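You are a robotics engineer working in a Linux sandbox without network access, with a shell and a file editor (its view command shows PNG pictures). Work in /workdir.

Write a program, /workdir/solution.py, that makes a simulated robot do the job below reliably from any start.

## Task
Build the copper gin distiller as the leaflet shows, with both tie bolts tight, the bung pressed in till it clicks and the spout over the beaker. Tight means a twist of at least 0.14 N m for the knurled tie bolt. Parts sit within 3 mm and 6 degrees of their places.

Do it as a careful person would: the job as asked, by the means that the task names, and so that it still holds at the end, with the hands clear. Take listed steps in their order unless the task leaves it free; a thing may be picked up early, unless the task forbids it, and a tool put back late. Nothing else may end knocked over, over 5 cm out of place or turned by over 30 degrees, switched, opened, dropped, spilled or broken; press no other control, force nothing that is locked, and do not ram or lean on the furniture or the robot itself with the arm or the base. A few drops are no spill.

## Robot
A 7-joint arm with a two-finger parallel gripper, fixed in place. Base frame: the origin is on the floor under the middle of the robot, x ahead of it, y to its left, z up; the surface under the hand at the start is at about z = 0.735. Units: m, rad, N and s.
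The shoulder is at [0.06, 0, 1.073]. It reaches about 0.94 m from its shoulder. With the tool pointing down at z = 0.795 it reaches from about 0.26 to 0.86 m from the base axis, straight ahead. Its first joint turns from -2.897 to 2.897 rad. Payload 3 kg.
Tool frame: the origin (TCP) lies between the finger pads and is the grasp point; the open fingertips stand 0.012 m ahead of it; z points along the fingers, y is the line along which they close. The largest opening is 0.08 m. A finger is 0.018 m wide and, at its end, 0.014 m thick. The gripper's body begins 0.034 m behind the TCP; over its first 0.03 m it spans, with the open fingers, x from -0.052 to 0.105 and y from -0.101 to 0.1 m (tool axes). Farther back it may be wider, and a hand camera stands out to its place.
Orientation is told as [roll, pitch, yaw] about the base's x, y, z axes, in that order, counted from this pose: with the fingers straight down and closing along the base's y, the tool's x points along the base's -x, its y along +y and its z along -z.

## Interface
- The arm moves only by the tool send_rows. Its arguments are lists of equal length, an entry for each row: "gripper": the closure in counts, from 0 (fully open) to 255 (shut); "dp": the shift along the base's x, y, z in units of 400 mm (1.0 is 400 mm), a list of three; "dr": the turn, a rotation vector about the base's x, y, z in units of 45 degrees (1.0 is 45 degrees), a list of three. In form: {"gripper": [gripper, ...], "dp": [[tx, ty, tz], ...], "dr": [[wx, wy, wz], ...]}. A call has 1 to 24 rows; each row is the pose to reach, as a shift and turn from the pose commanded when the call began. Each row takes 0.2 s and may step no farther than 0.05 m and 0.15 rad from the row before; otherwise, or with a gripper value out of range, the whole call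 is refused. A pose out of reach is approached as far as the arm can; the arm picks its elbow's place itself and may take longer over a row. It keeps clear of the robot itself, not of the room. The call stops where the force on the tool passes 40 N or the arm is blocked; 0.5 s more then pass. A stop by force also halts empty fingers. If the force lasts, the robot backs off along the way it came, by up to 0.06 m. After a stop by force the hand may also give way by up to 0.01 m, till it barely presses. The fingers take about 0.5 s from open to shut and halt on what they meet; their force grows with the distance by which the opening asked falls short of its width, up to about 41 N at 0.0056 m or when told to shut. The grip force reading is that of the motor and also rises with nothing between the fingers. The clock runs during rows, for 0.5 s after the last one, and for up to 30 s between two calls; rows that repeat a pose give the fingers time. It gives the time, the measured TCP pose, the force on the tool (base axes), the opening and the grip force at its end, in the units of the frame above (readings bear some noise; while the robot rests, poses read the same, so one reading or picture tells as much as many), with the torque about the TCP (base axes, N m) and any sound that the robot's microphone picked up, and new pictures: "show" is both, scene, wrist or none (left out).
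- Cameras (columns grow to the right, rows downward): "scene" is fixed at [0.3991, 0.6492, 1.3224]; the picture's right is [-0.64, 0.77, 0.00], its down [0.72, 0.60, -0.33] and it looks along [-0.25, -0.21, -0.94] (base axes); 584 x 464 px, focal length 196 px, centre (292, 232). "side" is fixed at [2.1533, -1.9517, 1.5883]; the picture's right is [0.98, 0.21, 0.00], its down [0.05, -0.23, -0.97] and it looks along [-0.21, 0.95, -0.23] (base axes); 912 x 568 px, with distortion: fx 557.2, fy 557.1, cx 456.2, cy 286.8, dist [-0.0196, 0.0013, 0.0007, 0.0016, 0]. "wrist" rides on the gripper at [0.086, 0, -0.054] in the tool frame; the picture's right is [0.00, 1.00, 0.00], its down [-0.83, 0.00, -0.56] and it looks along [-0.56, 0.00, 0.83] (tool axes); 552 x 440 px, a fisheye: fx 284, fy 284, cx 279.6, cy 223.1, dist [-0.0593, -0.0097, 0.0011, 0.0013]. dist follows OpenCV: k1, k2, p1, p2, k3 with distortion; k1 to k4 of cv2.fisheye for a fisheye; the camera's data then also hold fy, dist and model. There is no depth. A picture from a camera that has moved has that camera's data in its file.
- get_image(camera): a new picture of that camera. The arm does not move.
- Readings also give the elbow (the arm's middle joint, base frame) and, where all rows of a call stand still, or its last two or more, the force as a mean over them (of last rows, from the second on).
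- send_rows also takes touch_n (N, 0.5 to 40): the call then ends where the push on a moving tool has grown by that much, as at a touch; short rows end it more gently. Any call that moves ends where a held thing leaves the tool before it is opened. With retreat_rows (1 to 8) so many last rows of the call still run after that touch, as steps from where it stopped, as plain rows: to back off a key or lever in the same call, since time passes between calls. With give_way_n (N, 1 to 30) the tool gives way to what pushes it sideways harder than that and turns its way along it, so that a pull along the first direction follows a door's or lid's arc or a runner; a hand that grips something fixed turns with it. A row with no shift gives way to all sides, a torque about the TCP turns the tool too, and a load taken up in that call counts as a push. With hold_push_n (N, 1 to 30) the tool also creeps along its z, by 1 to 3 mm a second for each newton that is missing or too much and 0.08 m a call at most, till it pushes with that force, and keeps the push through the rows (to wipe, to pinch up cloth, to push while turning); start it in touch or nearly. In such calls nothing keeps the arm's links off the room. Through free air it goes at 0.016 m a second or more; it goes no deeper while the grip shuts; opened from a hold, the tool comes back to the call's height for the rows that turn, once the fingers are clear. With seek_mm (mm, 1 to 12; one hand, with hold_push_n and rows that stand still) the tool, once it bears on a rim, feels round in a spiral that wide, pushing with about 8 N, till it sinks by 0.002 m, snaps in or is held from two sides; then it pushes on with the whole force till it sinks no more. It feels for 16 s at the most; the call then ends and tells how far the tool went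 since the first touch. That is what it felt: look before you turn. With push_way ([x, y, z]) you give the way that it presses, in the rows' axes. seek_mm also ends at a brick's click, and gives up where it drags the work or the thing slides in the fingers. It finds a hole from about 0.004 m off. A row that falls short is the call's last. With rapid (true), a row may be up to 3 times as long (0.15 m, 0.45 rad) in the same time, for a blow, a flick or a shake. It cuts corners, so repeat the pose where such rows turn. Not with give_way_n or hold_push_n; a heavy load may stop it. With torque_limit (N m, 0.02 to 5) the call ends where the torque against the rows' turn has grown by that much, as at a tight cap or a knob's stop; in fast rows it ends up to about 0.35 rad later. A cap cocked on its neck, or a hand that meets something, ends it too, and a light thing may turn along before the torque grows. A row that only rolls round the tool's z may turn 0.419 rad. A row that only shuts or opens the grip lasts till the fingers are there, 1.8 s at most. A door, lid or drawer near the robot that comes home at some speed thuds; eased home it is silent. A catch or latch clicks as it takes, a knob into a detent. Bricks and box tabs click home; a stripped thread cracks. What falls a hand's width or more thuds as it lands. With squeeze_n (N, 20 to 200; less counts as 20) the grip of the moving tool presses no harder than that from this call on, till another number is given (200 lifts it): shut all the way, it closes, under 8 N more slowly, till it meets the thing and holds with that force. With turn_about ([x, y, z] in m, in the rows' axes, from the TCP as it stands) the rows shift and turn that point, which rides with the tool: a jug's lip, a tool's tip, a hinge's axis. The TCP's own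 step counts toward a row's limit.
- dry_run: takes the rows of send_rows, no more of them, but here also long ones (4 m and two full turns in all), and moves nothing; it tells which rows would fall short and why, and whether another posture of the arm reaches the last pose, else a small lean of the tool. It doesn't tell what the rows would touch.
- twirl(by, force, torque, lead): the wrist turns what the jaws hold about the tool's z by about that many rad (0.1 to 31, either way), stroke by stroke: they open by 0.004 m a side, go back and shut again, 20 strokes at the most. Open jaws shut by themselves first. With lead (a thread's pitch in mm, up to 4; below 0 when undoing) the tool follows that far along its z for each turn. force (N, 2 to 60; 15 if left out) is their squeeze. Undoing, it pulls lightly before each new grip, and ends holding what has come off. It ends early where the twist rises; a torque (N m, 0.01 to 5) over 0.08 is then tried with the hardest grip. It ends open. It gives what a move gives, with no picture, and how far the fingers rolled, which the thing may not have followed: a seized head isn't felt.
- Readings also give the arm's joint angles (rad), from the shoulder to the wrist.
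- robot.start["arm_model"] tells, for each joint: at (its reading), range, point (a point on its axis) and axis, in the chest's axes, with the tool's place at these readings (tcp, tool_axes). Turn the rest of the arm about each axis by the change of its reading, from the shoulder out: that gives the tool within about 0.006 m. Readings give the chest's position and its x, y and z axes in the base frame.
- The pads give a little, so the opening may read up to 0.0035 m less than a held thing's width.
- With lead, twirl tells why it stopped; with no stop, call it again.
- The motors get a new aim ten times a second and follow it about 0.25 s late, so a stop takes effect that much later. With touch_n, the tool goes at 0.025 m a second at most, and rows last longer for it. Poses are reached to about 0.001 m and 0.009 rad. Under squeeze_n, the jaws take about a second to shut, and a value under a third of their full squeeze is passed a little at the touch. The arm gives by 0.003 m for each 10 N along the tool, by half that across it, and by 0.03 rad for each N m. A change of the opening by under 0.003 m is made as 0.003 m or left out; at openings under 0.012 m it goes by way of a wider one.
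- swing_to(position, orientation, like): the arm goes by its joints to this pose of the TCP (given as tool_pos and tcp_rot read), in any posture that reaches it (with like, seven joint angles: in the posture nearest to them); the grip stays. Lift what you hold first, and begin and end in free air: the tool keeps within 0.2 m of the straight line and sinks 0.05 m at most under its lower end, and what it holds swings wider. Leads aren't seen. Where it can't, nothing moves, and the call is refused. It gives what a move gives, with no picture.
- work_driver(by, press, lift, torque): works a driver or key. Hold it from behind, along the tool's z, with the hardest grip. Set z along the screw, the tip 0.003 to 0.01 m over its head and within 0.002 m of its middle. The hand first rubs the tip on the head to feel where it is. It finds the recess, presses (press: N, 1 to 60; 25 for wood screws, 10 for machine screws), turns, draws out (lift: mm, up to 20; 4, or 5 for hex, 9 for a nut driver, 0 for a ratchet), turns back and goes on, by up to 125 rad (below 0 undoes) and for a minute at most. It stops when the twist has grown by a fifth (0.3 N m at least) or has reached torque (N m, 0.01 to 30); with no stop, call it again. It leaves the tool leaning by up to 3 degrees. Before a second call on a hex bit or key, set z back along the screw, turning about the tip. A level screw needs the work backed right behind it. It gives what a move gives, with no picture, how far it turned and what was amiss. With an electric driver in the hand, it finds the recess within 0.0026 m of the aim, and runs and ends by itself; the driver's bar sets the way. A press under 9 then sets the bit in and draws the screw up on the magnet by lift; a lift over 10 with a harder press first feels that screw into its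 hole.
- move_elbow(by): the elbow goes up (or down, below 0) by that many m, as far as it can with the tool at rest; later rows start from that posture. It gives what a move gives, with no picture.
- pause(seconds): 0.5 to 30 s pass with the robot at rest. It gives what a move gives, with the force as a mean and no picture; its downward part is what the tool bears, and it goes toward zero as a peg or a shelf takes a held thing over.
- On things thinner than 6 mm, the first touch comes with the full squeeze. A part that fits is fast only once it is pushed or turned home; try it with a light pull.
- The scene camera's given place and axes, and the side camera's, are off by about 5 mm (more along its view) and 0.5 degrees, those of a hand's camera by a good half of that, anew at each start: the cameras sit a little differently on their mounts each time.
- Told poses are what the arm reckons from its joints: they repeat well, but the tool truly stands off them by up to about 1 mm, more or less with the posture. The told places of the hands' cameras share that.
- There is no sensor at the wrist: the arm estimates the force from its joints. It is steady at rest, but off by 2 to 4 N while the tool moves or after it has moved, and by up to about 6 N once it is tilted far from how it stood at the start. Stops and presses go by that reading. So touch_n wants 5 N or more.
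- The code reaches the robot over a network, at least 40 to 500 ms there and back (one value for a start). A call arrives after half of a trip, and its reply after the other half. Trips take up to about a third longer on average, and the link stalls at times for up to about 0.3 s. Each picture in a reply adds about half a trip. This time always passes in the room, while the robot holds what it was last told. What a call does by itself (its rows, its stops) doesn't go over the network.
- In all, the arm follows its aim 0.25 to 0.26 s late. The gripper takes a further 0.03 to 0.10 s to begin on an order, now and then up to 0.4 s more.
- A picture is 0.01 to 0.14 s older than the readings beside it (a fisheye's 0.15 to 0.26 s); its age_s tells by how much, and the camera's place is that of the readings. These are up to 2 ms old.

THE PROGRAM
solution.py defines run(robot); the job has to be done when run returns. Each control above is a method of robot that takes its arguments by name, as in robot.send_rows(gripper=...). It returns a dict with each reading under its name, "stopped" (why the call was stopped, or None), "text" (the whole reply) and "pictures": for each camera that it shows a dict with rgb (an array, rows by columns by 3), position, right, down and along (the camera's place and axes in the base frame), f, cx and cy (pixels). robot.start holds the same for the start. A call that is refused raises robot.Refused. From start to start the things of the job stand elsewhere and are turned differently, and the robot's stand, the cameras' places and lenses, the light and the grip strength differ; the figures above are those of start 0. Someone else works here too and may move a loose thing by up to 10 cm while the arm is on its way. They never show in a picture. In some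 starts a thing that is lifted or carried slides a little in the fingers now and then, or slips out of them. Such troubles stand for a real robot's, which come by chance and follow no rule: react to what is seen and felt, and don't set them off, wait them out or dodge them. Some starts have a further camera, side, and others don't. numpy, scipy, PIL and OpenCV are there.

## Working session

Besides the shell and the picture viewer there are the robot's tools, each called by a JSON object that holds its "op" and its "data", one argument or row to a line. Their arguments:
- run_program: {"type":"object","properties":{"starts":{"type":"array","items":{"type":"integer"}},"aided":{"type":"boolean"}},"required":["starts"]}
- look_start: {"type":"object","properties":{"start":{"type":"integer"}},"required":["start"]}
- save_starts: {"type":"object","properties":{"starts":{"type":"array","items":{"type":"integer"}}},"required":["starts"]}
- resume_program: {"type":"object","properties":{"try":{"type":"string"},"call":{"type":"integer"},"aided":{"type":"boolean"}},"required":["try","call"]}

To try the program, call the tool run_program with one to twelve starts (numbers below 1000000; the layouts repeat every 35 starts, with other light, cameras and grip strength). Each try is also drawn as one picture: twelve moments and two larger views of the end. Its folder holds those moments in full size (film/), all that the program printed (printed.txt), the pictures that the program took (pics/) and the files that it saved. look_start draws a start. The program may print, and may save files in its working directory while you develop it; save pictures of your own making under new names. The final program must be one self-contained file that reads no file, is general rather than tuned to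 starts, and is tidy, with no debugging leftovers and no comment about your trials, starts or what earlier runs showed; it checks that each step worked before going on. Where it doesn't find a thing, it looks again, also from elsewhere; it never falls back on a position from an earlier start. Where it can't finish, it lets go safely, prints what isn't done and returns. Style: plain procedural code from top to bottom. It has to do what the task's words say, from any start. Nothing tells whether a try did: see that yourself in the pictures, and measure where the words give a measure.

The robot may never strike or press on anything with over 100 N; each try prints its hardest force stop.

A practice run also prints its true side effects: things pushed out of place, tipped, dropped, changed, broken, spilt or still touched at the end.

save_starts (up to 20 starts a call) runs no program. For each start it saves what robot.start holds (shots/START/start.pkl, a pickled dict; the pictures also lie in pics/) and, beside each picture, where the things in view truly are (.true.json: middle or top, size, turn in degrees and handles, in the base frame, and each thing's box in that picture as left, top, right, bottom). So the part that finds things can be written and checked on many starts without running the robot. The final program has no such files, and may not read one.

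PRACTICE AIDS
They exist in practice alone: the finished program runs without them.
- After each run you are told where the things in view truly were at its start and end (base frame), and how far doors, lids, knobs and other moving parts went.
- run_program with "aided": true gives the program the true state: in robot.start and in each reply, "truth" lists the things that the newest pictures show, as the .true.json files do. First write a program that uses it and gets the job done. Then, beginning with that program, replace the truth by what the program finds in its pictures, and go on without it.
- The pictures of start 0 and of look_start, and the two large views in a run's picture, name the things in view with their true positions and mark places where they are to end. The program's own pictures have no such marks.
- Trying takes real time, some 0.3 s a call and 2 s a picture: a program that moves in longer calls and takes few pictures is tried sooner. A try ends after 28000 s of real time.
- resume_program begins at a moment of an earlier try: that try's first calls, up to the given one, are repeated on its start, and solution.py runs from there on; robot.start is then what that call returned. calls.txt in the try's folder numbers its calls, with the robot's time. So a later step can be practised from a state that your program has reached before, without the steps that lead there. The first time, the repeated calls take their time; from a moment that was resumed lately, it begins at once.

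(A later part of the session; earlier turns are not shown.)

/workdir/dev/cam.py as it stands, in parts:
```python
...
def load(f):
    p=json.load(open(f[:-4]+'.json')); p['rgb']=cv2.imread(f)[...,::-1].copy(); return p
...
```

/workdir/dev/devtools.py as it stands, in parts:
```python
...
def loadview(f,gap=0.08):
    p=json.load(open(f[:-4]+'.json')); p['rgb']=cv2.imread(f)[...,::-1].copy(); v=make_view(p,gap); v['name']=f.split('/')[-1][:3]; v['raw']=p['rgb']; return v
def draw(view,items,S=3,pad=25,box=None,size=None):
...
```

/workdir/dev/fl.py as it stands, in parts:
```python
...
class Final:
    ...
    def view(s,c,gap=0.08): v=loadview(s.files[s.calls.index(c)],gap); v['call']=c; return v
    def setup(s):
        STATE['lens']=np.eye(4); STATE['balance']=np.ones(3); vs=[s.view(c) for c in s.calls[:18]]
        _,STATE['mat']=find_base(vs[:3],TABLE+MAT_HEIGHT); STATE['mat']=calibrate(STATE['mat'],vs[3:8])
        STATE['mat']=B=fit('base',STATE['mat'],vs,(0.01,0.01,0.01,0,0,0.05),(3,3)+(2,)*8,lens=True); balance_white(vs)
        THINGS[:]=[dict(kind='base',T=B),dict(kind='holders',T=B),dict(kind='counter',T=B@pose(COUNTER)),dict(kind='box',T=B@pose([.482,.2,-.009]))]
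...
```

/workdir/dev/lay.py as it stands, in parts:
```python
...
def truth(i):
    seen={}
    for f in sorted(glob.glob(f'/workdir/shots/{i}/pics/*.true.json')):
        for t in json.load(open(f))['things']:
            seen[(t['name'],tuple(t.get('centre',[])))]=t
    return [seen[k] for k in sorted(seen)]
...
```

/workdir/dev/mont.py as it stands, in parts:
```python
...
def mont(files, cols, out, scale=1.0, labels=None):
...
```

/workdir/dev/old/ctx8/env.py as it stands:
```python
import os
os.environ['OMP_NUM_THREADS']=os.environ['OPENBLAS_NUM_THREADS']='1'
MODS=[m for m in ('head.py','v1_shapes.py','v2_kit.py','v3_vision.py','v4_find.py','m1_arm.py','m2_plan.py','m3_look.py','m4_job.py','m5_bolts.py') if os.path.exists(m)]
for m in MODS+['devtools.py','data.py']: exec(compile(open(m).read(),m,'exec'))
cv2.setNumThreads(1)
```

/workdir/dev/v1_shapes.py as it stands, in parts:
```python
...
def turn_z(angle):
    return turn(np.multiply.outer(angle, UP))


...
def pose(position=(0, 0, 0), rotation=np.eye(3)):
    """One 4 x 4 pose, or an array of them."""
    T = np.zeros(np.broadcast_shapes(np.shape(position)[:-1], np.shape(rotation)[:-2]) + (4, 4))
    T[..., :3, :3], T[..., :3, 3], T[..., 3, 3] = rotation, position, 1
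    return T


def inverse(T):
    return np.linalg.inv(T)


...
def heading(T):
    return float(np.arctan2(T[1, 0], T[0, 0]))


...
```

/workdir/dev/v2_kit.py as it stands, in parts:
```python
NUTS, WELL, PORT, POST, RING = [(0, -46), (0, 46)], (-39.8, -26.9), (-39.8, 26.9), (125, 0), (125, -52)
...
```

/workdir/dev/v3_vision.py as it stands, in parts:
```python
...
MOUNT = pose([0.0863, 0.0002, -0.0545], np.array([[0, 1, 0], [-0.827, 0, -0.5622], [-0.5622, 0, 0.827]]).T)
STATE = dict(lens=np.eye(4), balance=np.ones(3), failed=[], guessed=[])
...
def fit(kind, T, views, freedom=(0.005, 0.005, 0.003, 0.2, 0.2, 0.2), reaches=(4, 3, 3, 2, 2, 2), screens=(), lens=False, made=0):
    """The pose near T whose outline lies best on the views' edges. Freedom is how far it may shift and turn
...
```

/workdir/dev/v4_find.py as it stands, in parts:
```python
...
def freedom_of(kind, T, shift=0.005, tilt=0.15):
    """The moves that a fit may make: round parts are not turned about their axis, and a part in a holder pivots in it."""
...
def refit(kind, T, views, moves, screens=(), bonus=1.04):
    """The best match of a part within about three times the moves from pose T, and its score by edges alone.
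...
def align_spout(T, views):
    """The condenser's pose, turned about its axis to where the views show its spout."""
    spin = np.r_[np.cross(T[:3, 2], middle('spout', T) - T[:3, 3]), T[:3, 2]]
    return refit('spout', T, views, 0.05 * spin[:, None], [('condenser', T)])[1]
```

```bash
cd /workdir/dev; cat env.py | head -70; grep -n "SPOUT" v*.py; grep -n "condenser=" -A3 v2_kit.py
cat > t_spout.py <<'E'
exec(open('fl.py').read())
F=Final('033_start128'); F.setup()
B=STATE['mat']; print('base', B[:3,3], np.degrees(heading(B)))
out=[]
for c in (927,931,983,985,990):
    v=F.view(c,0.02)
    Bv=fit('base',B,[v],(0.001,0.001,0.0007,0,0,0.001),(3,2,2))
    seat=Bv@pose(np.array((*POST,89.2))/1000)
    s,T=refit('condenser',seat,[v],np.diag((0.001,0.001,0.0002,0,0,0.03)),[],1.1)
    T2=align_spout(T,[v])
    s3,T3=refit('condenser',T2,[v],freedom_of('condenser',T2,0.002,0.04))
    T4=align_spout(T3,[v])
    print(c,[ (np.round((X-seat)[:3,3]*1000,1).tolist(), np.round(np.degrees(X[:2,2]),1).tolist(), round(np.degrees(heading(inverse(seat)@X)),1)) for X in (T,T2,T3,T4)], round(s,2), round(s3,2))
    out.append((v,seat,T2,T4))
pickle.dump((out,STATE['lens']),open('/tmp/sp.pkl','wb'))
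E
python t_spout.py
```

```text
import os,sys
os.environ['OMP_NUM_THREADS']=os.environ['OPENBLAS_NUM_THREADS']='1'
MODS=[m for m in ('head.py','v1_shapes.py','v2_kit.py','v3_vision.py','v4_find.py','m1_arm.py','m2_plan.py','m3_look.py','m4_job.py','m5_bolts.py') if os.path.exists(m)]
for m in MODS+['devtools.py','data.py']: exec(compile(open(m).read(),m,'exec'))
cv2.setNumThreads(1)
v2_kit.py:2:SPOUT = (bent([(0, -19, 41.5), (0, -47, 35.8), (0, -53, 27), (0, -53.5, 4)], 3.3, COPPER)
v2_kit.py:24:                (10.5, 159.5, BRASS), (10.5, 174, BRASS), (7.4, 174, BRASS), (7, 159.5), (0, 159.5))], SPOUT),
v2_kit.py:25:    spout=make_shape(rods=SPOUT),
22:    condenser=make_shape(
23-        [turned(COPPER, (0, 0, BRASS), (11.6, 0, BRASS), (11.6, 22), (19, 28), (19, 135, BRASS), (19, 140), (19, 151.2),
24-                (10.5, 159.5, BRASS), (10.5, 174, BRASS), (7.4, 174, BRASS), (7, 159.5), (0, 159.5))], SPOUT),
25-    spout=make_shape(rods=SPOUT),
--
55:            condenser=[(90, 76), (90, 284), (104, 28), (104, 332), (90, 120), (90, 240)])
base [0.57240611 0.24019111 0.74353615] -89.96868761611933
927 [([-0.3, 0.2, -0.0], [0.0, 0.0], np.float64(0.3)), ([-0.3, 0.2, -0.0], [0.0, 0.0], np.float64(2.5)), ([-0.1, -0.6, -0.2], [-0.1, 0.4], np.float64(1.9)), ([-0.1, -0.6, -0.2], [-0.1, 0.4], np.float64(1.7))] 0.41 0.46
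931 [([0.2, -0.2, -0.0], [0.0, 0.0], np.float64(0.0)), ([0.2, -0.2, -0.0], [0.0, 0.0], np.float64(1.3)), ([0.1, -0.7, 0.0], [0.0, 0.1], np.float64(2.1)), ([0.1, -0.7, 0.0], [0.0, 0.1], np.float64(2.2))] 0.51 0.53
983 [([0.3, 0.1, 0.0], [0.0, 0.0], np.float64(0.3)), ([0.2, 0.1, 0.0], [0.0, 0.0], np.float64(5.2)), ([2.0, 2.1, 0.2], [-0.5, -0.9], np.float64(4.7)), ([2.0, 2.1, 0.2], [-0.5, -0.9], np.float64(4.5))] 0.15 0.2
985 [([0.4, -0.1, 0.0], [0.0, 0.0], np.float64(0.1)), ([0.4, -0.1, 0.0], [0.0, 0.0], np.float64(2.1)), ([-0.1, 0.3, -0.2], [0.4, -0.2], np.float64(1.8)), ([-0.1, 0.3, -0.2], [0.4, -0.2], np.float64(2.2))] 0.23 0.24
990 [([0.8, 0.4, -0.0], [0.0, 0.0], np.float64(1.1)), ([0.7, 0.4, -0.0], [0.0, 0.0], np.float64(5.6)), ([0.7, 0.5, -0.1], [0.0, -0.1], np.float64(6.0)), ([0.7, 0.5, -0.1], [0.0, -0.1], np.float64(6.4))] 0.26 0.28
```

```bash
cd /workdir/dev; sed -n 1,6p v2_kit.py; grep -n "^def draw" -A25 devtools.py; grep -n "^def mont" -A12 devtools.py; grep -n "^def edge_misses" -A40 v3_vision.py;  grep -n "^def judge" -A25 v3_vision.py; ls ../runs
```

```text
NUTS, WELL, PORT, POST, RING = [(0, -46), (0, 46)], (-39.8, -26.9), (-39.8, 26.9), (125, 0), (125, -52)
SPOUT = (bent([(0, -19, 41.5), (0, -47, 35.8), (0, -53, 27), (0, -53.5, 4)], 3.3, COPPER)
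         + [((0, 19, z), (0, 34, z), 2.8, BRASS) for z in (67, 125.5)])
KNOB = [(11.25, 152, BRASS), (11.2, 166, BRASS), (9.4, 168, BRASS), (0, 168)]
SHAPES = dict(
    base=make_shape(
6:def draw(view,items,S=3,pad=25,box=None,size=None):
7-    E=[]
8-    for k,T in items:
9-        X=carry(T,outline(SHAPES[k],carry(inverse(T),camera(view)[:3,3]))[:,:3]); E.append(project(view,X[in_sight(view,X)]))
10-    uv=np.vstack(E) if E else np.zeros((0,2))
11-    if box is None:
12-        if len(uv)==0: return np.zeros((50,50,3),np.uint8)
13-        box=np.r_[np.maximum(uv.min(0)-pad,0),uv.max(0)+pad].astype(int)
14-    box=np.array(box)
15-    im=view['raw'][box[1]:box[3],box[0]:box[2],::-1]
16-    if size: S=size/max(im.shape[:2])
17-    im=cv2.resize(im,None,fx=S,fy=S,interpolation=cv2.INTER_CUBIC).copy()
18-    for p in uv:
19-        q=(p-box[:2]+0.5)*S-0.5; cv2.circle(im,(int(q[0]*16),int(q[1]*16)),14 if S>1.5 else 6,(0,255,0),-1,cv2.LINE_AA,4)
20-    return im
21-class Run:
22-    def __init__(s,name):
23-        s.dir=f'../runs/{name}'; d=pickle.load(open(s.dir+'/rec.pkl','rb')); s.rec=d['rec']; s.truth=d['truth']
24-        s.files=sorted(glob.glob(s.dir+'/pics/*_wrist.png'),key=lambda f:int(f.split('/')[-1].split('_')[0]))[1:]
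25-        s.calls=[int(l.split()[0]) for l in open(s.dir+'/calls.txt') if 'get_image' in l]
26-        s.calls=s.calls[len(s.calls)-len(s.files):]
27-    def view(s,call,gap=0.08): 
28-        v=loadview(s.files[s.calls.index(call)],gap); v['call']=call; return v
29-    def load(s,r):
30-        if 'arm' in r: STATE.update(r['state']); ARM.update(r['arm'])
31-        else: STATE.update(lens=r['lens'],balance=r['balance'],mat=r['mat'],tool=r['tool'],gap=r['gap'])
186:def edge_misses(kind, T, view, reach, screens=()):
187-    """For the outline of a part at pose T: its points, how far the picture's edges lie beside them (pixels),
188-    how that changes as a point shifts, and weights."""
189-    shape, eye = SHAPES[kind], camera(view)[:3, 3]
190-    edge = outline(shape, carry(inverse(T), eye))
191-    points = carry(T, edge[:, :3])
192-    keep = in_sight(view, points) & ~screened(view, points, screens)
193-    points, edge = points[keep], edge[keep]
194-    if not len(points):
195-        return points, np.zeros(0), points, np.zeros(0)
196-    uv = project(view, points)
197-    rates = np.stack([(project(view, points + 1e-5 * axis) - uv) / 1e-5 for axis in np.eye(3)], -1)
198-    tangent = unit((rates @ (edge[:, 3:6] @ T[:3, :3].T)[..., None])[..., 0])
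199-    normal = tangent[:, ::-1] * [1, -1]
200-    steps = np.arange(-reach - 1.5, reach + 1.51, 0.5)
201-    across = uv[:, None] + normal[:, None] * steps[:, None]
202-    colours = sum(sample(view['rgb'], across + k * tangent[:, None]) for k in (-1.2, 0, 1.2)) / 3
203-    rise, steps = np.linalg.norm(colours[:, 4:] - colours[:, :-4], axis=-1), steps[2:-2]
204-    contrast = rise / (colours[:, 2:-2].mean(-1) + 25)
205-    peak = (rise[:, 1:-1] >= rise[:, :-2]) & (rise[:, 1:-1] > rise[:, 2:])
206-    merit = peak * np.sqrt(contrast[:, 1:-1]) * np.exp(-0.5 * (steps[1:-1] / (0.7 * reach)) ** 2)
207-    k, n = merit.argmax(1) + 1, np.arange(len(uv))
208-    a, b, c = rise[n, k - 1], rise[n, k], rise[n, k + 1]
209-    miss = steps[k] + 0.25 * np.clip((a - c) / np.minimum(a - 2 * b + c, -1e-6), -1, 1)
210-    weight = edge[:, 6] * (merit.max(1) > 0) * ramp(contrast[n, k], 0.03, 0.2) / (1 + (miss / (0.35 * reach)) ** 2) ** 2
211-    return points, miss, (normal[:, None] @ rates)[:, 0], weight
212-
213-
214-def fit(kind, T, views, freedom=(0.005, 0.005, 0.003, 0.2, 0.2, 0.2), reaches=(4, 3, 3, 2, 2, 2), screens=(), lens=False, made=0):
215-    """The pose near T whose outline lies best on the views' edges. Freedom is how far it may shift and turn
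216-    (six sizes, or a matrix with such moves as its columns); made is how much of each move it took to get to T.
217-    With lens, the camera's seat on the hand is fitted too."""
218-    moves = np.diag(freedom) if np.ndim(freedom) == 1 else np.asarray(freedom)
219-    seat = np.array([0.004] * 3 + [0.006] * 3) * lens
220-    total = np.r_[np.zeros(moves.shape[1]) + made, np.zeros(6)]
221-    for reach in reaches:
222-        H, g, centre = np.eye(len(total)), -total, carry(T, SHAPES[kind]['middle'])
223-        for view in views:
224-            points, miss, rates, weight = edge_misses(kind, T, view, reach, screens)
225-            eye = camera(view)
226-            J = np.hstack([np.hstack([rates, np.cross(points - centre, rates)]) @ moves,
002_start1
004_start4
005_start4
006_start12
007_start0
007_start1
007_start3
007_start7
008_start0
008_start1
008_start10
008_start11
008_start2
008_start3
008_start4
008_start5
008_start6
008_start7
008_start8
008_start9
009_start0
009_start3
010_start0
010_start3
010_start5
011_start0
011_start3
011_start5
012_start0
012_start3
012_start5
013_start3
014_start3
015_start3
016_start3
017_start3
018_start0
018_start1
018_start2
018_start5
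018_start6
018_start7
019_start0
019_start1
019_start10
019_start11
019_start13
019_start2
019_start21
019_start3
019_start6
019_start7
019_start8
019_start9
020_start1
020_start10
020_start11
020_start2
020_start21
020_start3
021_start1
021_start10
021_start2
021_start21
021_start4
021_start9
022_start1
022_start11
022_start2
022_start3
022_start5
022_start9
023_start12
023_start14
023_start15
023_start16
023_start17
023_start18
024_start13
024_start19
024_start20
024_start22
024_start23
024_start8
025_start22
026_start22
027_start24
027_start25
027_start26
027_start27
027_start28
027_start29
028_start43
028_start65
028_start66
028_start67
028_start68
028_start69
029_start13
029_start19
029_start22
029_start30
029_start5
029_start8
030_start45
030_start51
030_start52
030_start56
030_start57
030_start58
031_start80
031_start86
031_start87
031_start91
031_start92
031_start93
032_start35
032_start41
032_start42
032_start48
032_start54
032_start63
033_start128
033_start36
033_start37
033_start39
033_start44
033_start55
```

```bash
cd /workdir/dev; cat > t_spout2.py <<'E'
exec(open('fl.py').read())
out,STATE['lens']=pickle.load(open('/tmp/sp.pkl','rb'))
ims=[]
for v,seat,T2,T4 in [out[0],out[1],out[4]]:
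    for a in (0,4):
        ims.append(draw(v,[('spout',seat@pose(rotation=turn_z(np.radians(a))))],size=640,pad=12))
mont(ims,2,'m1.png')
E
python t_spout2.py; python - <<'E'
import pickle,glob,numpy as np
for f in sorted(glob.glob('/workdir/runs/0[12]*/rec.pkl'))[-45:]:
    try: d=pickle.load(open(f,'rb'))
    except Exception as e: print(f,e); continue
    t=d.get('truth')
    print(f, type(t), len(t) if t else 0)
E
```

```text
/workdir/runs/019_start6/rec.pkl <class 'dict'> 599
/workdir/runs/019_start7/rec.pkl <class 'dict'> 535
/workdir/runs/020_start1/rec.pkl <class 'dict'> 1090
/workdir/runs/020_start10/rec.pkl <class 'dict'> 1620
/workdir/runs/020_start11/rec.pkl <class 'dict'> 709
/workdir/runs/020_start2/rec.pkl <class 'dict'> 565
/workdir/runs/020_start21/rec.pkl <class 'dict'> 877
/workdir/runs/020_start3/rec.pkl <class 'dict'> 694
/workdir/runs/021_start1/rec.pkl <class 'dict'> 1008
/workdir/runs/021_start10/rec.pkl <class 'dict'> 1658
/workdir/runs/021_start2/rec.pkl <class 'dict'> 673
/workdir/runs/021_start21/rec.pkl <class 'dict'> 849
/workdir/runs/021_start4/rec.pkl <class 'dict'> 933
/workdir/runs/021_start9/rec.pkl <class 'dict'> 459
/workdir/runs/022_start1/rec.pkl <class 'dict'> 619
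/workdir/runs/022_start11/rec.pkl <class 'dict'> 1399
/workdir/runs/022_start2/rec.pkl <class 'dict'> 1136
/workdir/runs/022_start3/rec.pkl <class 'dict'> 2896
/workdir/runs/022_start5/rec.pkl <class 'dict'> 771
/workdir/runs/022_start9/rec.pkl <class 'dict'> 425
/workdir/runs/023_start12/rec.pkl <class 'dict'> 1198
/workdir/runs/023_start14/rec.pkl <class 'dict'> 779
/workdir/runs/023_start15/rec.pkl <class 'dict'> 850
/workdir/runs/023_start16/rec.pkl <class 'dict'> 650
/workdir/runs/023_start17/rec.pkl <class 'dict'> 270
/workdir/runs/023_start18/rec.pkl <class 'dict'> 802
/workdir/runs/024_start13/rec.pkl <class 'dict'> 833
/workdir/runs/024_start19/rec.pkl <class 'dict'> 869
/workdir/runs/024_start20/rec.pkl <class 'dict'> 843
/workdir/runs/024_start22/rec.pkl <class 'dict'> 908
/workdir/runs/024_start23/rec.pkl <class 'dict'> 144
/workdir/runs/024_start8/rec.pkl <class 'dict'> 1811
/workdir/runs/025_start22/rec.pkl <class 'dict'> 382
/workdir/runs/026_start22/rec.pkl <class 'dict'> 253
/workdir/runs/027_start24/rec.pkl <class 'dict'> 928
/workdir/runs/027_start25/rec.pkl <class 'dict'> 979
/workdir/runs/027_start26/rec.pkl <class 'dict'> 954
/workdir/runs/027_start27/rec.pkl <class 'dict'> 837
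/workdir/runs/027_start29/rec.pkl <class 'dict'> 942
/workdir/runs/029_start13/rec.pkl <class 'dict'> 511
/workdir/runs/029_start19/rec.pkl <class 'dict'> 507
/workdir/runs/029_start22/rec.pkl <class 'dict'> 485
/workdir/runs/029_start30/rec.pkl <class 'dict'> 502
/workdir/runs/029_start5/rec.pkl <class 'dict'> 461
/workdir/runs/029_start8/rec.pkl <class 'dict'> 486
```

View /workdir/dev/m1.png

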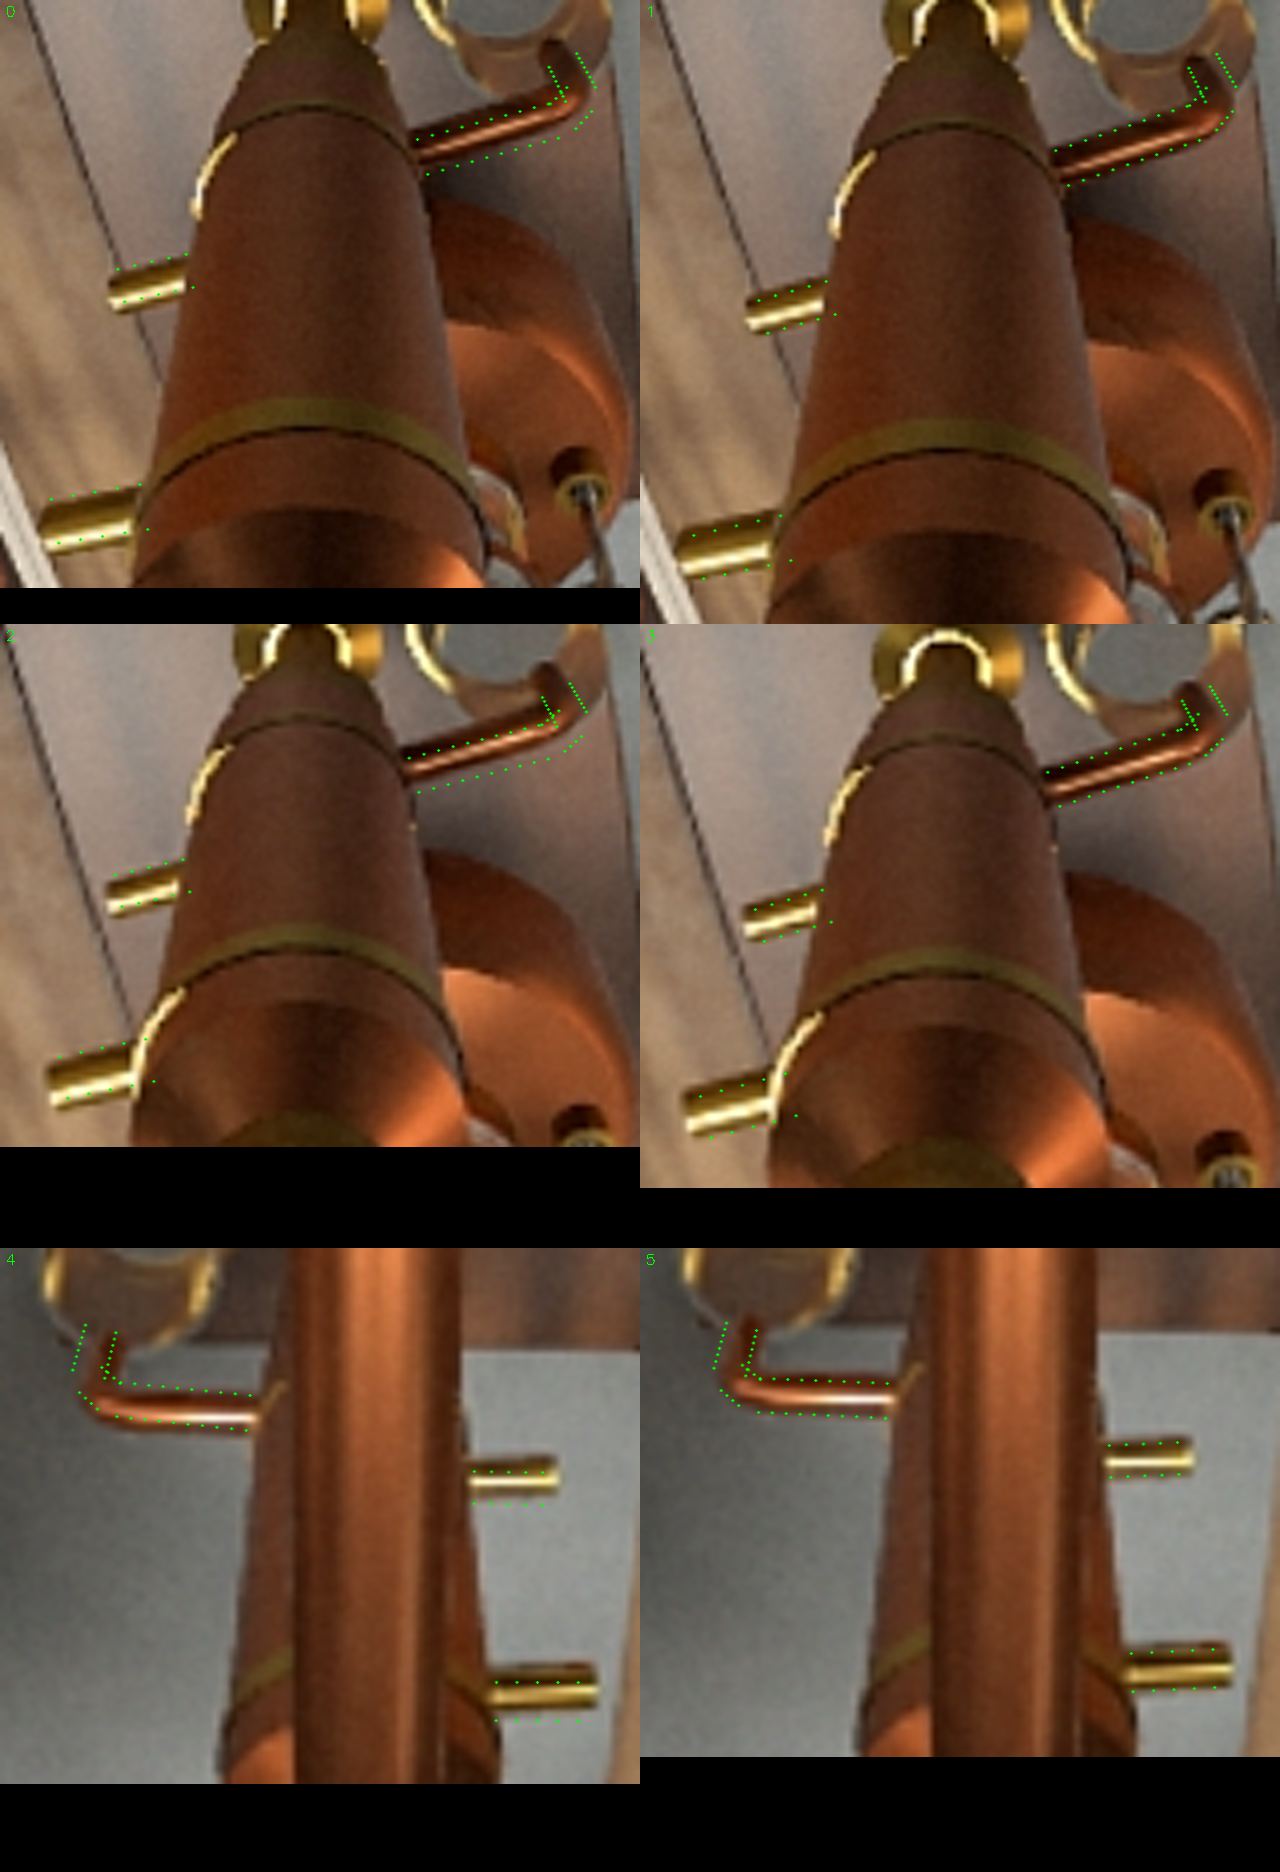

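```bash
cd /workdir/dev; sed -n 1,185p v3_vision.py; sed -n 235,300p v3_vision.py; grep -n "^def outline" -A45 v1_shapes.py; cat data.py | head -40; python - <<'E'
import pickle
d=pickle.load(open('/workdir/runs/027_start27/rec.pkl','rb'))
t=d['truth']; k=sorted(t)[-3]; print(k, t[k] if not isinstance(t[k],list) else t[k][:30])
print(d['rec'][-1].keys())
E
```

```text
# ---------------------------------------------------------------- pictures

MOUNT = pose([0.0863, 0.0002, -0.0545], np.array([[0, 1, 0], [-0.827, 0, -0.5622], [-0.5622, 0, 0.827]]).T)
STATE = dict(lens=np.eye(4), balance=np.ones(3), failed=[], guessed=[])


def to_pixels(view, c):
    """Pixels of points that are given in the camera's own axes."""
    radial = np.hypot(c[..., 0], c[..., 1]) + 1e-9
    angle = np.arctan2(radial, c[..., 2])
    k, a2 = view['dist'], angle * angle
    scale = angle * (1 + a2 * (k[0] + a2 * (k[1] + a2 * (k[2] + a2 * k[3])))) / radial
    return np.stack([view['cx'] + view['f'] * scale * c[..., 0], view['cy'] + view['fy'] * scale * c[..., 1]], -1)


def camera(view):
    return view['told'] @ STATE['lens']


def project(view, points):
    return to_pixels(view, carry(inverse(camera(view)), points))


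def paint(mask, pixels, value, margin):
    corners = cv2.convexHull(np.round(pixels).astype(np.int32))
    cv2.fillConvexPoly(mask, corners, value)
    cv2.polylines(mask, [corners], True, value, 2 * margin)


def make_view(picture, gap):
    """A wrist picture with its edges, its materials and a mask: 2 for the room, 1 for the fingers, 0 for the rest."""
    axes = Rotation.from_matrix(np.array([picture['right'], picture['down'], picture['along']]).T).as_matrix()
    view = {key: picture[key] for key in ('f', 'fy', 'cx', 'cy', 'dist')}
    rgb = cv2.GaussianBlur(np.asarray(picture['rgb'], np.float32), (0, 0), 0.6)
    gx, gy = cv2.Sobel(rgb, -1, 1, 0) / 8, cv2.Sobel(rgb, -1, 0, 1) / 8
    doubled = np.stack([(gx * gx - gy * gy).sum(-1), 2 * (gx * gy).sum(-1)], -1)
    size = np.linalg.norm(doubled, axis=-1) + 1e-6
    contrast = np.sqrt(size) / (rgb.mean(-1) + 25)
    crisp = np.maximum(0, contrast - 0.6 * cv2.GaussianBlur(contrast, (0, 0), 2.5) - 0.004)
    view.update(told=pose(picture['position'], axes), gap=gap, rgb=rgb, blur=None,
                edges=doubled * (crisp / (crisp + 0.015) / size)[..., None])
    mask = np.zeros(rgb.shape[:2], np.uint8)
    cv2.circle(mask[:-5, :-5], (round(view['cx']), round(view['cy'])), round(0.93 * view['f']), 2, -1)
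    mask[:5], mask[:, :5] = 0, 0
    from_tool = inverse(MOUNT @ STATE['lens'])
    brink = to_pixels(view, np.array([[-1, y, 0.28] for y in np.linspace(-2, 2, 25)]) @ from_tool[:3, :3].T)
    cv2.fillPoly(mask, [np.vstack([brink, brink[::-1] + [0, 400]]).astype(np.int32)], 0)
    fingers = np.full_like(mask, 2)
    for side in (-1, 1):
        for y0, y1, z0, z1 in ((0, 0.0155, -0.009, 0.012), (0.008, 0.023, -0.02, -0.008), (0.009, 0.028, -0.04, -0.02)):
            corners = lattice([-0.0105, 0.0105], side * (gap / 2 + np.array([y0, y1])), [z0, z1])
            paint(fingers, to_pixels(view, carry(from_tool, corners)), 1, 2)
    view.update(mask=np.minimum(mask, fingers), known=np.full(mask.shape, 9, np.float32))
    sort_colours(view)
    return view


def sort_colours(view):
    hue, saturation, value = cv2.split(cv2.cvtColor((view['rgb'] * STATE['balance']).astype(np.float32), cv2.COLOR_RGB2HSV))
    hue = (hue + 90) % 360 - 90
    vivid = ramp(saturation + 0.0009 * (value - 150), 0.48, 0.6) * ramp(value, 12, 30)
    glare = 0.6 * ramp(view['rgb'].max(-1), 225, 248)
    bright = np.maximum(ramp(value / (cv2.blur(value, (41, 41)) + 1), 1.0, 1.25), ramp(value, 170, 220))
    grey = ramp(saturation, 0.3, 0.15)
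    colours = [np.maximum(vivid * ramp(hue, 6, 11) * ramp(hue, 34, 27), glare),
               np.maximum(vivid * ramp(hue, 27, 35) * ramp(hue, 75, 60), glare),
               vivid * ramp(hue, -25, -12) * ramp(hue, 12, 7),
               bright * grey, (0.7 + 0.3 * bright) * grey, 1 - vivid, np.ones_like(hue)]
    view['colours'] = np.rint(255 * np.stack(colours, -1)).astype(np.uint8)


def pixel_index(view, c):
    """For points in the camera's axes: the flat index of each one's pixel, and the mask value that it needs to be seen."""
    rows, columns = view['mask'].shape
    uv = np.rint(to_pixels(view, c)).astype(np.int32)
    index = np.clip(uv[..., 1], 0, rows - 1) * columns + np.clip(uv[..., 0], 0, columns - 1)
    return index * (c[..., 2] > 0), 1 + (np.abs(c[..., 0]) > view['gap'] / 2 - 0.001)


def in_sight(view, points):
    index, need = pixel_index(view, carry(inverse(camera(view)), points))
    return view['mask'].ravel()[index] >= need


def sample(image, uv):
    return cv2.remap(image, uv.astype(np.float32), None, cv2.INTER_LINEAR)


def inside(shape, points):
    """Which points, given in the shape's axes, lie within its turned bodies."""
    points, out = (1000 * points).astype(np.float32), np.zeros(points.shape[:-1], bool)
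    for x, y, low, grid in shape['solids']:
        r = (np.hypot(points[..., 0] - x, points[..., 1] - y) * 4).astype(int)
        z = ((points[..., 2] - low) * 4 + 1).astype(int)
        out |= grid[np.clip(z, 0, len(grid) - 1), np.minimum(r, grid.shape[1] - 1)]
    return out


def hidden(shape, points, eye):
    """Which points the shape hides from the eye; both are given in the shape's axes."""
    steps = np.cumsum(0.001 + 0.0002 * np.arange(32))
    return inside(shape, points[:, None] + unit(eye - points)[:, None] * steps[:, None]).any(1)


def screened(view, points, screens):
    """Which points lie behind the screens, things that are given as (kind, pose)."""
    out = np.zeros(len(points), bool)
    for kind, T in screens:
        out |= hidden(SHAPES[kind], carry(inverse(T), points), carry(inverse(T), camera(view)[:3, 3]))
    return out


def outline(shape, eye):
    """The edges that a shape shows to an eye, as rows of point, direction and weight."""
    parts, line = [shape['rims']], shape['lines']
    x, y, r, z, slope = shape['flanks'].T
    cosine = (r + slope * (eye[2] - z)) / (np.hypot(eye[0] - x, eye[1] - y) + 1e-9)
    across = unit(np.cross(line[:, 3:6], eye - line[:, :3])) * line[:, 6:]
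    for side in (-1, 1):
        a = np.arctan2(eye[1] - y, eye[0] - x) + side * np.arccos(np.clip(cosine, -1, 1))
        along = unit(np.stack([slope * np.cos(a), slope * np.sin(a), np.ones_like(a)], -1))
        parts.append(np.c_[x + r * np.cos(a), y + r * np.sin(a), z, along, np.ones_like(a)][np.abs(cosine) < 0.95])
        parts.append(np.c_[line[:, :3] + side * across, line[:, 3:6], np.where(line[:, 6] > 0, 1, 0.5)])
    edge = np.vstack(parts)
    edge[:, 6] *= np.linalg.norm(np.cross(edge[:, 3:6], unit(eye - edge[:, :3])), axis=1)
    return edge[~hidden(shape, edge[:, :3], eye)]


@lru_cache(8000)
def sketch(kind, key):
    """A few skin and edge points of a part as seen from a rounded direction and distance."""
    shape, (*way, far) = SHAPES[kind], np.unravel_index(key, (13, 13, 13, 16))
    eye = shape['middle'] + unit(np.array(way) - 6) * 0.05 * 1.5 ** far
    skin = shape['skin'][(unit(eye - shape['skin'][:, :3]) * shape['skin'][:, 3:6]).sum(1) > 0.3]
    skin = spread(skin[skin[:, 6] != ANY] if (skin[:, 6] != ANY).any() else shape['skin'], 90)
    skin = skin[np.argsort(hidden(shape, skin[:, :3], eye), kind='stable')[:24]]
    edge = outline(shape, eye)
    return np.vstack([skin, spread(edge, 232) if len(edge) else np.zeros((232, 7))]).astype(np.float32)


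def edge_field(view, blur):
    if view['blur'] != blur:
        field = cv2.GaussianBlur(view['edges'], (0, 0), blur) * np.float32(1 + 0.45 * blur)
        size = np.maximum(1, cv2.magnitude(*cv2.split(field)))
        view.update(blur=blur, field=(field / size[..., None]).reshape(-1, 2).astype(np.float16))
    return view['field']


def rate(kind, poses, views, slack=0.002, points=48, tint=0.85, screens=()):
    """How well each pose of a part matches the views, 0 to 1, by its edges (within the slack) and its colours."""
    shape = SHAPES[kind]
    sums = np.zeros((5, len(poses)))
    for view in views:
        local = (inverse(camera(view)) @ poses)[:, :3].astype(np.float32)
        centre = local[:, :, :3] @ shape['middle'] + local[:, :, 3]
        distance = np.linalg.norm(centre, axis=1)
        some = np.flatnonzero((centre[:, 2] > 0.55 * distance) & (distance < 0.5 + 3 * np.ptp(shape['hull'][:, 0])))
        if not len(some):
            continue
        blur = float(np.clip(1.5 ** np.round(np.log(slack * view['f'] / distance[some].min()) / np.log(1.5)), 0.45, 8))
        for part in np.array_split(some, len(some) * points // 60000 + 1):
            R, far = local[part, :, :3], distance[part]
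            way = np.rint(-6 * (centre[part, None] @ R)[:, 0] / far[:, None]).astype(int) + 6
            keys, which = np.unique(np.ravel_multi_index((*way.T, np.rint(np.log(far / 0.05) / 0.405).astype(int)),
                                                         (13, 13, 13, 16), mode='clip'), return_inverse=True)
            rows = np.array([sketch(kind, key)[:24 + points] for key in keys.tolist()])[which]
            c = rows[..., :3] @ R.transpose(0, 2, 1) + local[part, None, :, 3]
            index, need = pixel_index(view, c)
            seen = (view['mask'].ravel()[index] >= need) * (0.3 / far[:, None]) ** 1.5
            if screens:
                seen *= ~screened(view, carry(camera(view), c.reshape(-1, 3)), screens).reshape(seen.shape)
            free = view['known'].ravel()[index] > c[..., 2]
            seen *= 0.4 + 0.6 * free
            colour = view['colours'].reshape(-1, ANY + 1)[index[:, :24], rows[:, :24, 6].astype(int)] * free[:, :24] / 255
            c, along = c[:, 24:], rows[:, 24:, 3:6] @ R.transpose(0, 2, 1)
            shrink = along[..., 2] / (far[:, None].astype(np.float32) + c[..., 2])
            tx, ty = along[..., 0] - shrink * c[..., 0], along[..., 1] - shrink * c[..., 1]
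            field = edge_field(view, blur)[index[:, 24:]] * free[:, 24:, None]
            edge = (field[..., 0] * (ty * ty - tx * tx) - 2 * field[..., 1] * tx * ty) / (tx * tx + ty * ty + 1e-9)
            weight = seen[:, 24:] * rows[:, 24:, 6]
            sums[:4, part] += [(weight * edge).mean(1), weight.mean(1), (seen[:, :24] * colour).mean(1), seen[:, :24].mean(1)]
    return np.maximum(0, sums[0] / (sums[1] + 0.25)) * (1 - tint + tint * sums[2] / (sums[3] + 0.05))


NAME={'bubble plate':'plate','bubble cap':'cap','sight glass':'glass','botanical chamber':'chamber','botanical basket':'basket','distiller head':'head','condenser':'condenser','swan neck pipe':'pipe','dial thermometer':'thermometer','receiving beaker':'beaker','knurled tie bolt':'bolt','filler bung':'bung'}
def dataset(s,run='008'):
    d=pickle.load(open(f'../runs/{run}_start{s}/data.pkl','rb'))
    fs=sorted(glob.glob(f'../runs/{run}_start{s}/pics/*_wrist.png'))[1:]
    V={'over':[],'calib':[],'survey':[]}
    for f,(tag,p,q) in zip(fs,d['views']):
        v=loadview(f); assert np.allclose(v['told'][:3,3],p['position'],atol=1e-3); V[tag].append(v)
    d.update(V); tr={}
    for t in d['truth']:
        t['kind']=NAME[t['name']]
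        if not any(u['kind']==t['kind'] and np.linalg.norm(np.subtract(u['centre'],t['centre']))<0.01 for u in tr.values()): tr[len(tr)]=t
    d['truth']=list(tr.values())
    return d
def truepose(t):
    T=pose([*t['centre'][:2],t['foot_top_z'][0]],turn_z(np.radians(t['yaw'])))
    if t['kind']=='condenser': T=T@pose([0,0.0116,0])
    return T
835 [{'name': 'bubble plate', 'centre': [0.523, 0.191, 0.873], 'size': [0.058, 0.058, 0.024], 'yaw': -12.0, 'tilt': 0, 'foot_top_z': [0.861, 0.885]}, {'name': 'sight glass', 'centre': [0.523, 0.191, 0.917], 'size': [0.055, 0.055, 0.028], 'yaw': -86.0, 'tilt': 0, 'foot_top_z': [0.903, 0.931]}, {'name': 'bubble plate', 'centre': [0.523, 0.191, 0.84], 'size': [0.058, 0.058, 0.024], 'yaw': -76.0, 'tilt': 0, 'foot_top_z': [0.828, 0.852]}, {'name': 'sight glass', 'centre': [0.523, 0.191, 0.851], 'size': [0.055, 0.055, 0.028], 'yaw': -96.0, 'tilt': 0, 'foot_top_z': [0.837, 0.865]}, {'name': 'bubble plate', 'centre': [0.523, 0.191, 0.906], 'size': [0.058, 0.058, 0.024], 'yaw': -90.0, 'tilt': 0, 'foot_top_z': [0.894, 0.917]}, {'name': 'sight glass', 'centre': [0.523, 0.191, 0.884], 'size': [0.055, 0.055, 0.028], 'yaw': -65.0, 'tilt': 0, 'foot_top_z': [0.87, 0.898]}, {'name': 'botanical chamber', 'centre': [0.522, 0.191, 0.947], 'size': [0.058, 0.058, 0.04], 'yaw': -81.0, 'tilt': 0, 'foot_top_z': [0.927, 0.967]}, {'name': 'botanical basket', 'centre': [0.522, 0.193, 0.947], 'size': [0.044, 0.044, 0.026], 'yaw': 47.0, 'tilt': 0, 'foot_top_z': [0.934, 0.96]}, {'name': 'distiller head', 'centre': [0.523, 0.191, 0.985], 'size': [0.058, 0.113, 0.044], 'yaw': 90.0, 'tilt': 0, 'foot_top_z': [0.963, 1.007]}, {'name': 'condenser', 'centre': [0.511, 0.066, 0.92], 'size': [0.038, 0.091, 0.174], 'yaw': -90.0, 'tilt': 0, 'foot_top_z': [0.833, 1.007]},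 {'name': 'swan neck pipe', 'centre': [0.523, 0.128, 1.022], 'size': [0.138, 0.012, 0.058], 'yaw': -90.0, 'tilt': 0, 'foot_top_z': [0.993, 1.051]}, {'name': 'dial thermometer', 'centre': [0.495, 0.231, 0.84], 'size': [0.03, 0.03, 0.036], 'yaw': 85.0, 'tilt': 0, 'foot_top_z': [0.822, 0.858]}, {'name': 'receiving beaker', 'centre': [0.471, 0.067, 0.785], 'size': [0.042, 0.042, 0.055], 'yaw': 25.0, 'tilt': 0, 'foot_top_z': [0.757, 0.812]}, {'name': 'knurled tie bolt', 'centre': [0.569, 0.191, 0.906], 'size': [0.023, 0.023, 0.167], 'yaw': -31.0, 'tilt': 0, 'foot_top_z': [0.823, 0.99]}, {'name': 'knurled tie bolt', 'centre': [0.477, 0.191, 0.906], 'size': [0.023, 0.023, 0.167], 'yaw': 168.0, 'tilt': 0, 'foot_top_z': [0.823, 0.99]}, {'name': 'filler bung', 'centre': [0.549, 0.231, 0.836], 'size': [0.024, 0.024, 0.025], 'yaw': 86.0, 'tilt': 0, 'foot_top_z': [0.823, 0.848]}]
dict_keys(['tag', 'call', 'things', 'state', 'arm'])
```

```bash
cd /workdir/dev; cat > t_spout3.py <<'E'
exec(open('fl.py').read())
data=[]
for f in sorted(glob.glob('../runs/0[12]*/rec.pkl')):
    name=f.split('/')[2]
    try: R=Run(name)
    except Exception as e: continue
    if not isinstance(R.truth,dict) or not R.rec: continue
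    try: R.load(R.rec[-1])
    except Exception as e: continue
    got=[]
    for c in R.calls:
        t=[x for x in R.truth.get(c,[]) if x['name']=='condenser']
        if not t or not (0.915<t[0]['centre'][2]<0.98) or t[0]['tilt']>2: continue
        T=pose([*t[0]['centre'][:2],t[0]['centre'][2]-0.087],turn_z(np.radians(t[0]['yaw'])))@pose([0,0.0116,0])
        fn=R.files[R.calls.index(c)]
        j=json.load(open(fn[:-4]+'.json'))
        told=pose(j['position'],np.array([j['right'],j['down'],j['along']]).T) if 'along' in j else None
        if told is None: told=loadview(fn)['told']
        tool=told@inverse(MOUNT)
        if np.linalg.norm((tool-T)[:2,3])>0.03 or (tool-T)[2,3]>0.26: continue
        got.append((c,t[0]['yaw']))
        data.append(dict(run=name,call=c,file=fn,T=T,lens=STATE['lens'].copy(),balance=STATE['balance'].copy(),base=np.degrees(heading(STATE['mat']))))
    if got: print(name,round(np.degrees(heading(STATE['mat'])),1),got)
pickle.dump(data,open('spout.pkl','wb')); print(len(data))
E
python t_spout3.py
```

```text
022_start2 -45.0 [(510, 19.0), (514, 17.0), (518, 17.0), (522, 16.0), (526, 16.0), (530, 16.0), (534, 16.0), (538, 17.0), (542, 17.0), (546, 17.0), (550, 17.0), (554, 16.0), (558, 17.0), (562, 17.0), (940, -42.0), (942, -45.0), (946, -45.0), (950, -45.0), (954, -46.0), (958, -45.0), (962, -45.0), (966, -45.0), (970, -45.0), (974, -45.0), (978, -44.0), (982, -45.0), (986, -46.0), (990, -45.0), (994, -45.0)]
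023_start12 -90.0 [(1089, -93.0), (1091, -90.0), (1096, -86.0)]
023_start14 -45.1 [(748, -43.0), (750, -43.0), (755, -44.0)]
023_start15 -45.0 [(821, -48.0), (823, -45.0), (828, -45.0)]
023_start18 -90.0 [(772, -99.0), (774, -93.0), (779, -93.0)]
024_start13 -90.1 [(804, -99.0), (806, -92.0), (811, -92.0)]
024_start19 -45.0 [(729, -46.0), (731, -44.0), (736, -44.0)]
024_start20 -45.1 [(814, -41.0), (816, -46.0), (821, -45.0)]
024_start8 -89.9 [(712, -87.0), (714, -90.0), (719, -89.0)]
027_start24 -90.1 [(779, -84.0), (781, -92.0), (786, -92.0), (789, -92.0), (793, -92.0), (798, -92.0), (818, -92.0), (822, -92.0), (827, -92.0), (888, -92.0), (891, -92.0), (897, -93.0), (899, -90.0), (904, -90.0)]
027_start25 -45.0 [(837, -44.0), (839, -44.0), (844, -51.0), (848, -51.0), (852, -51.0), (857, -51.0), (861, -51.0), (875, -51.0), (880, -51.0), (885, -51.0), (941, -51.0), (944, -51.0), (950, -45.0), (952, -44.0), (957, -44.0)]
027_start26 -90.0 [(926, -91.0), (928, -92.0), (933, -92.0)]
027_start27 -90.0 [(809, -91.0), (811, -89.0), (816, -90.0)]
027_start29 -45.0 [(913, -45.0), (915, -45.0), (920, -45.0)]
91
```

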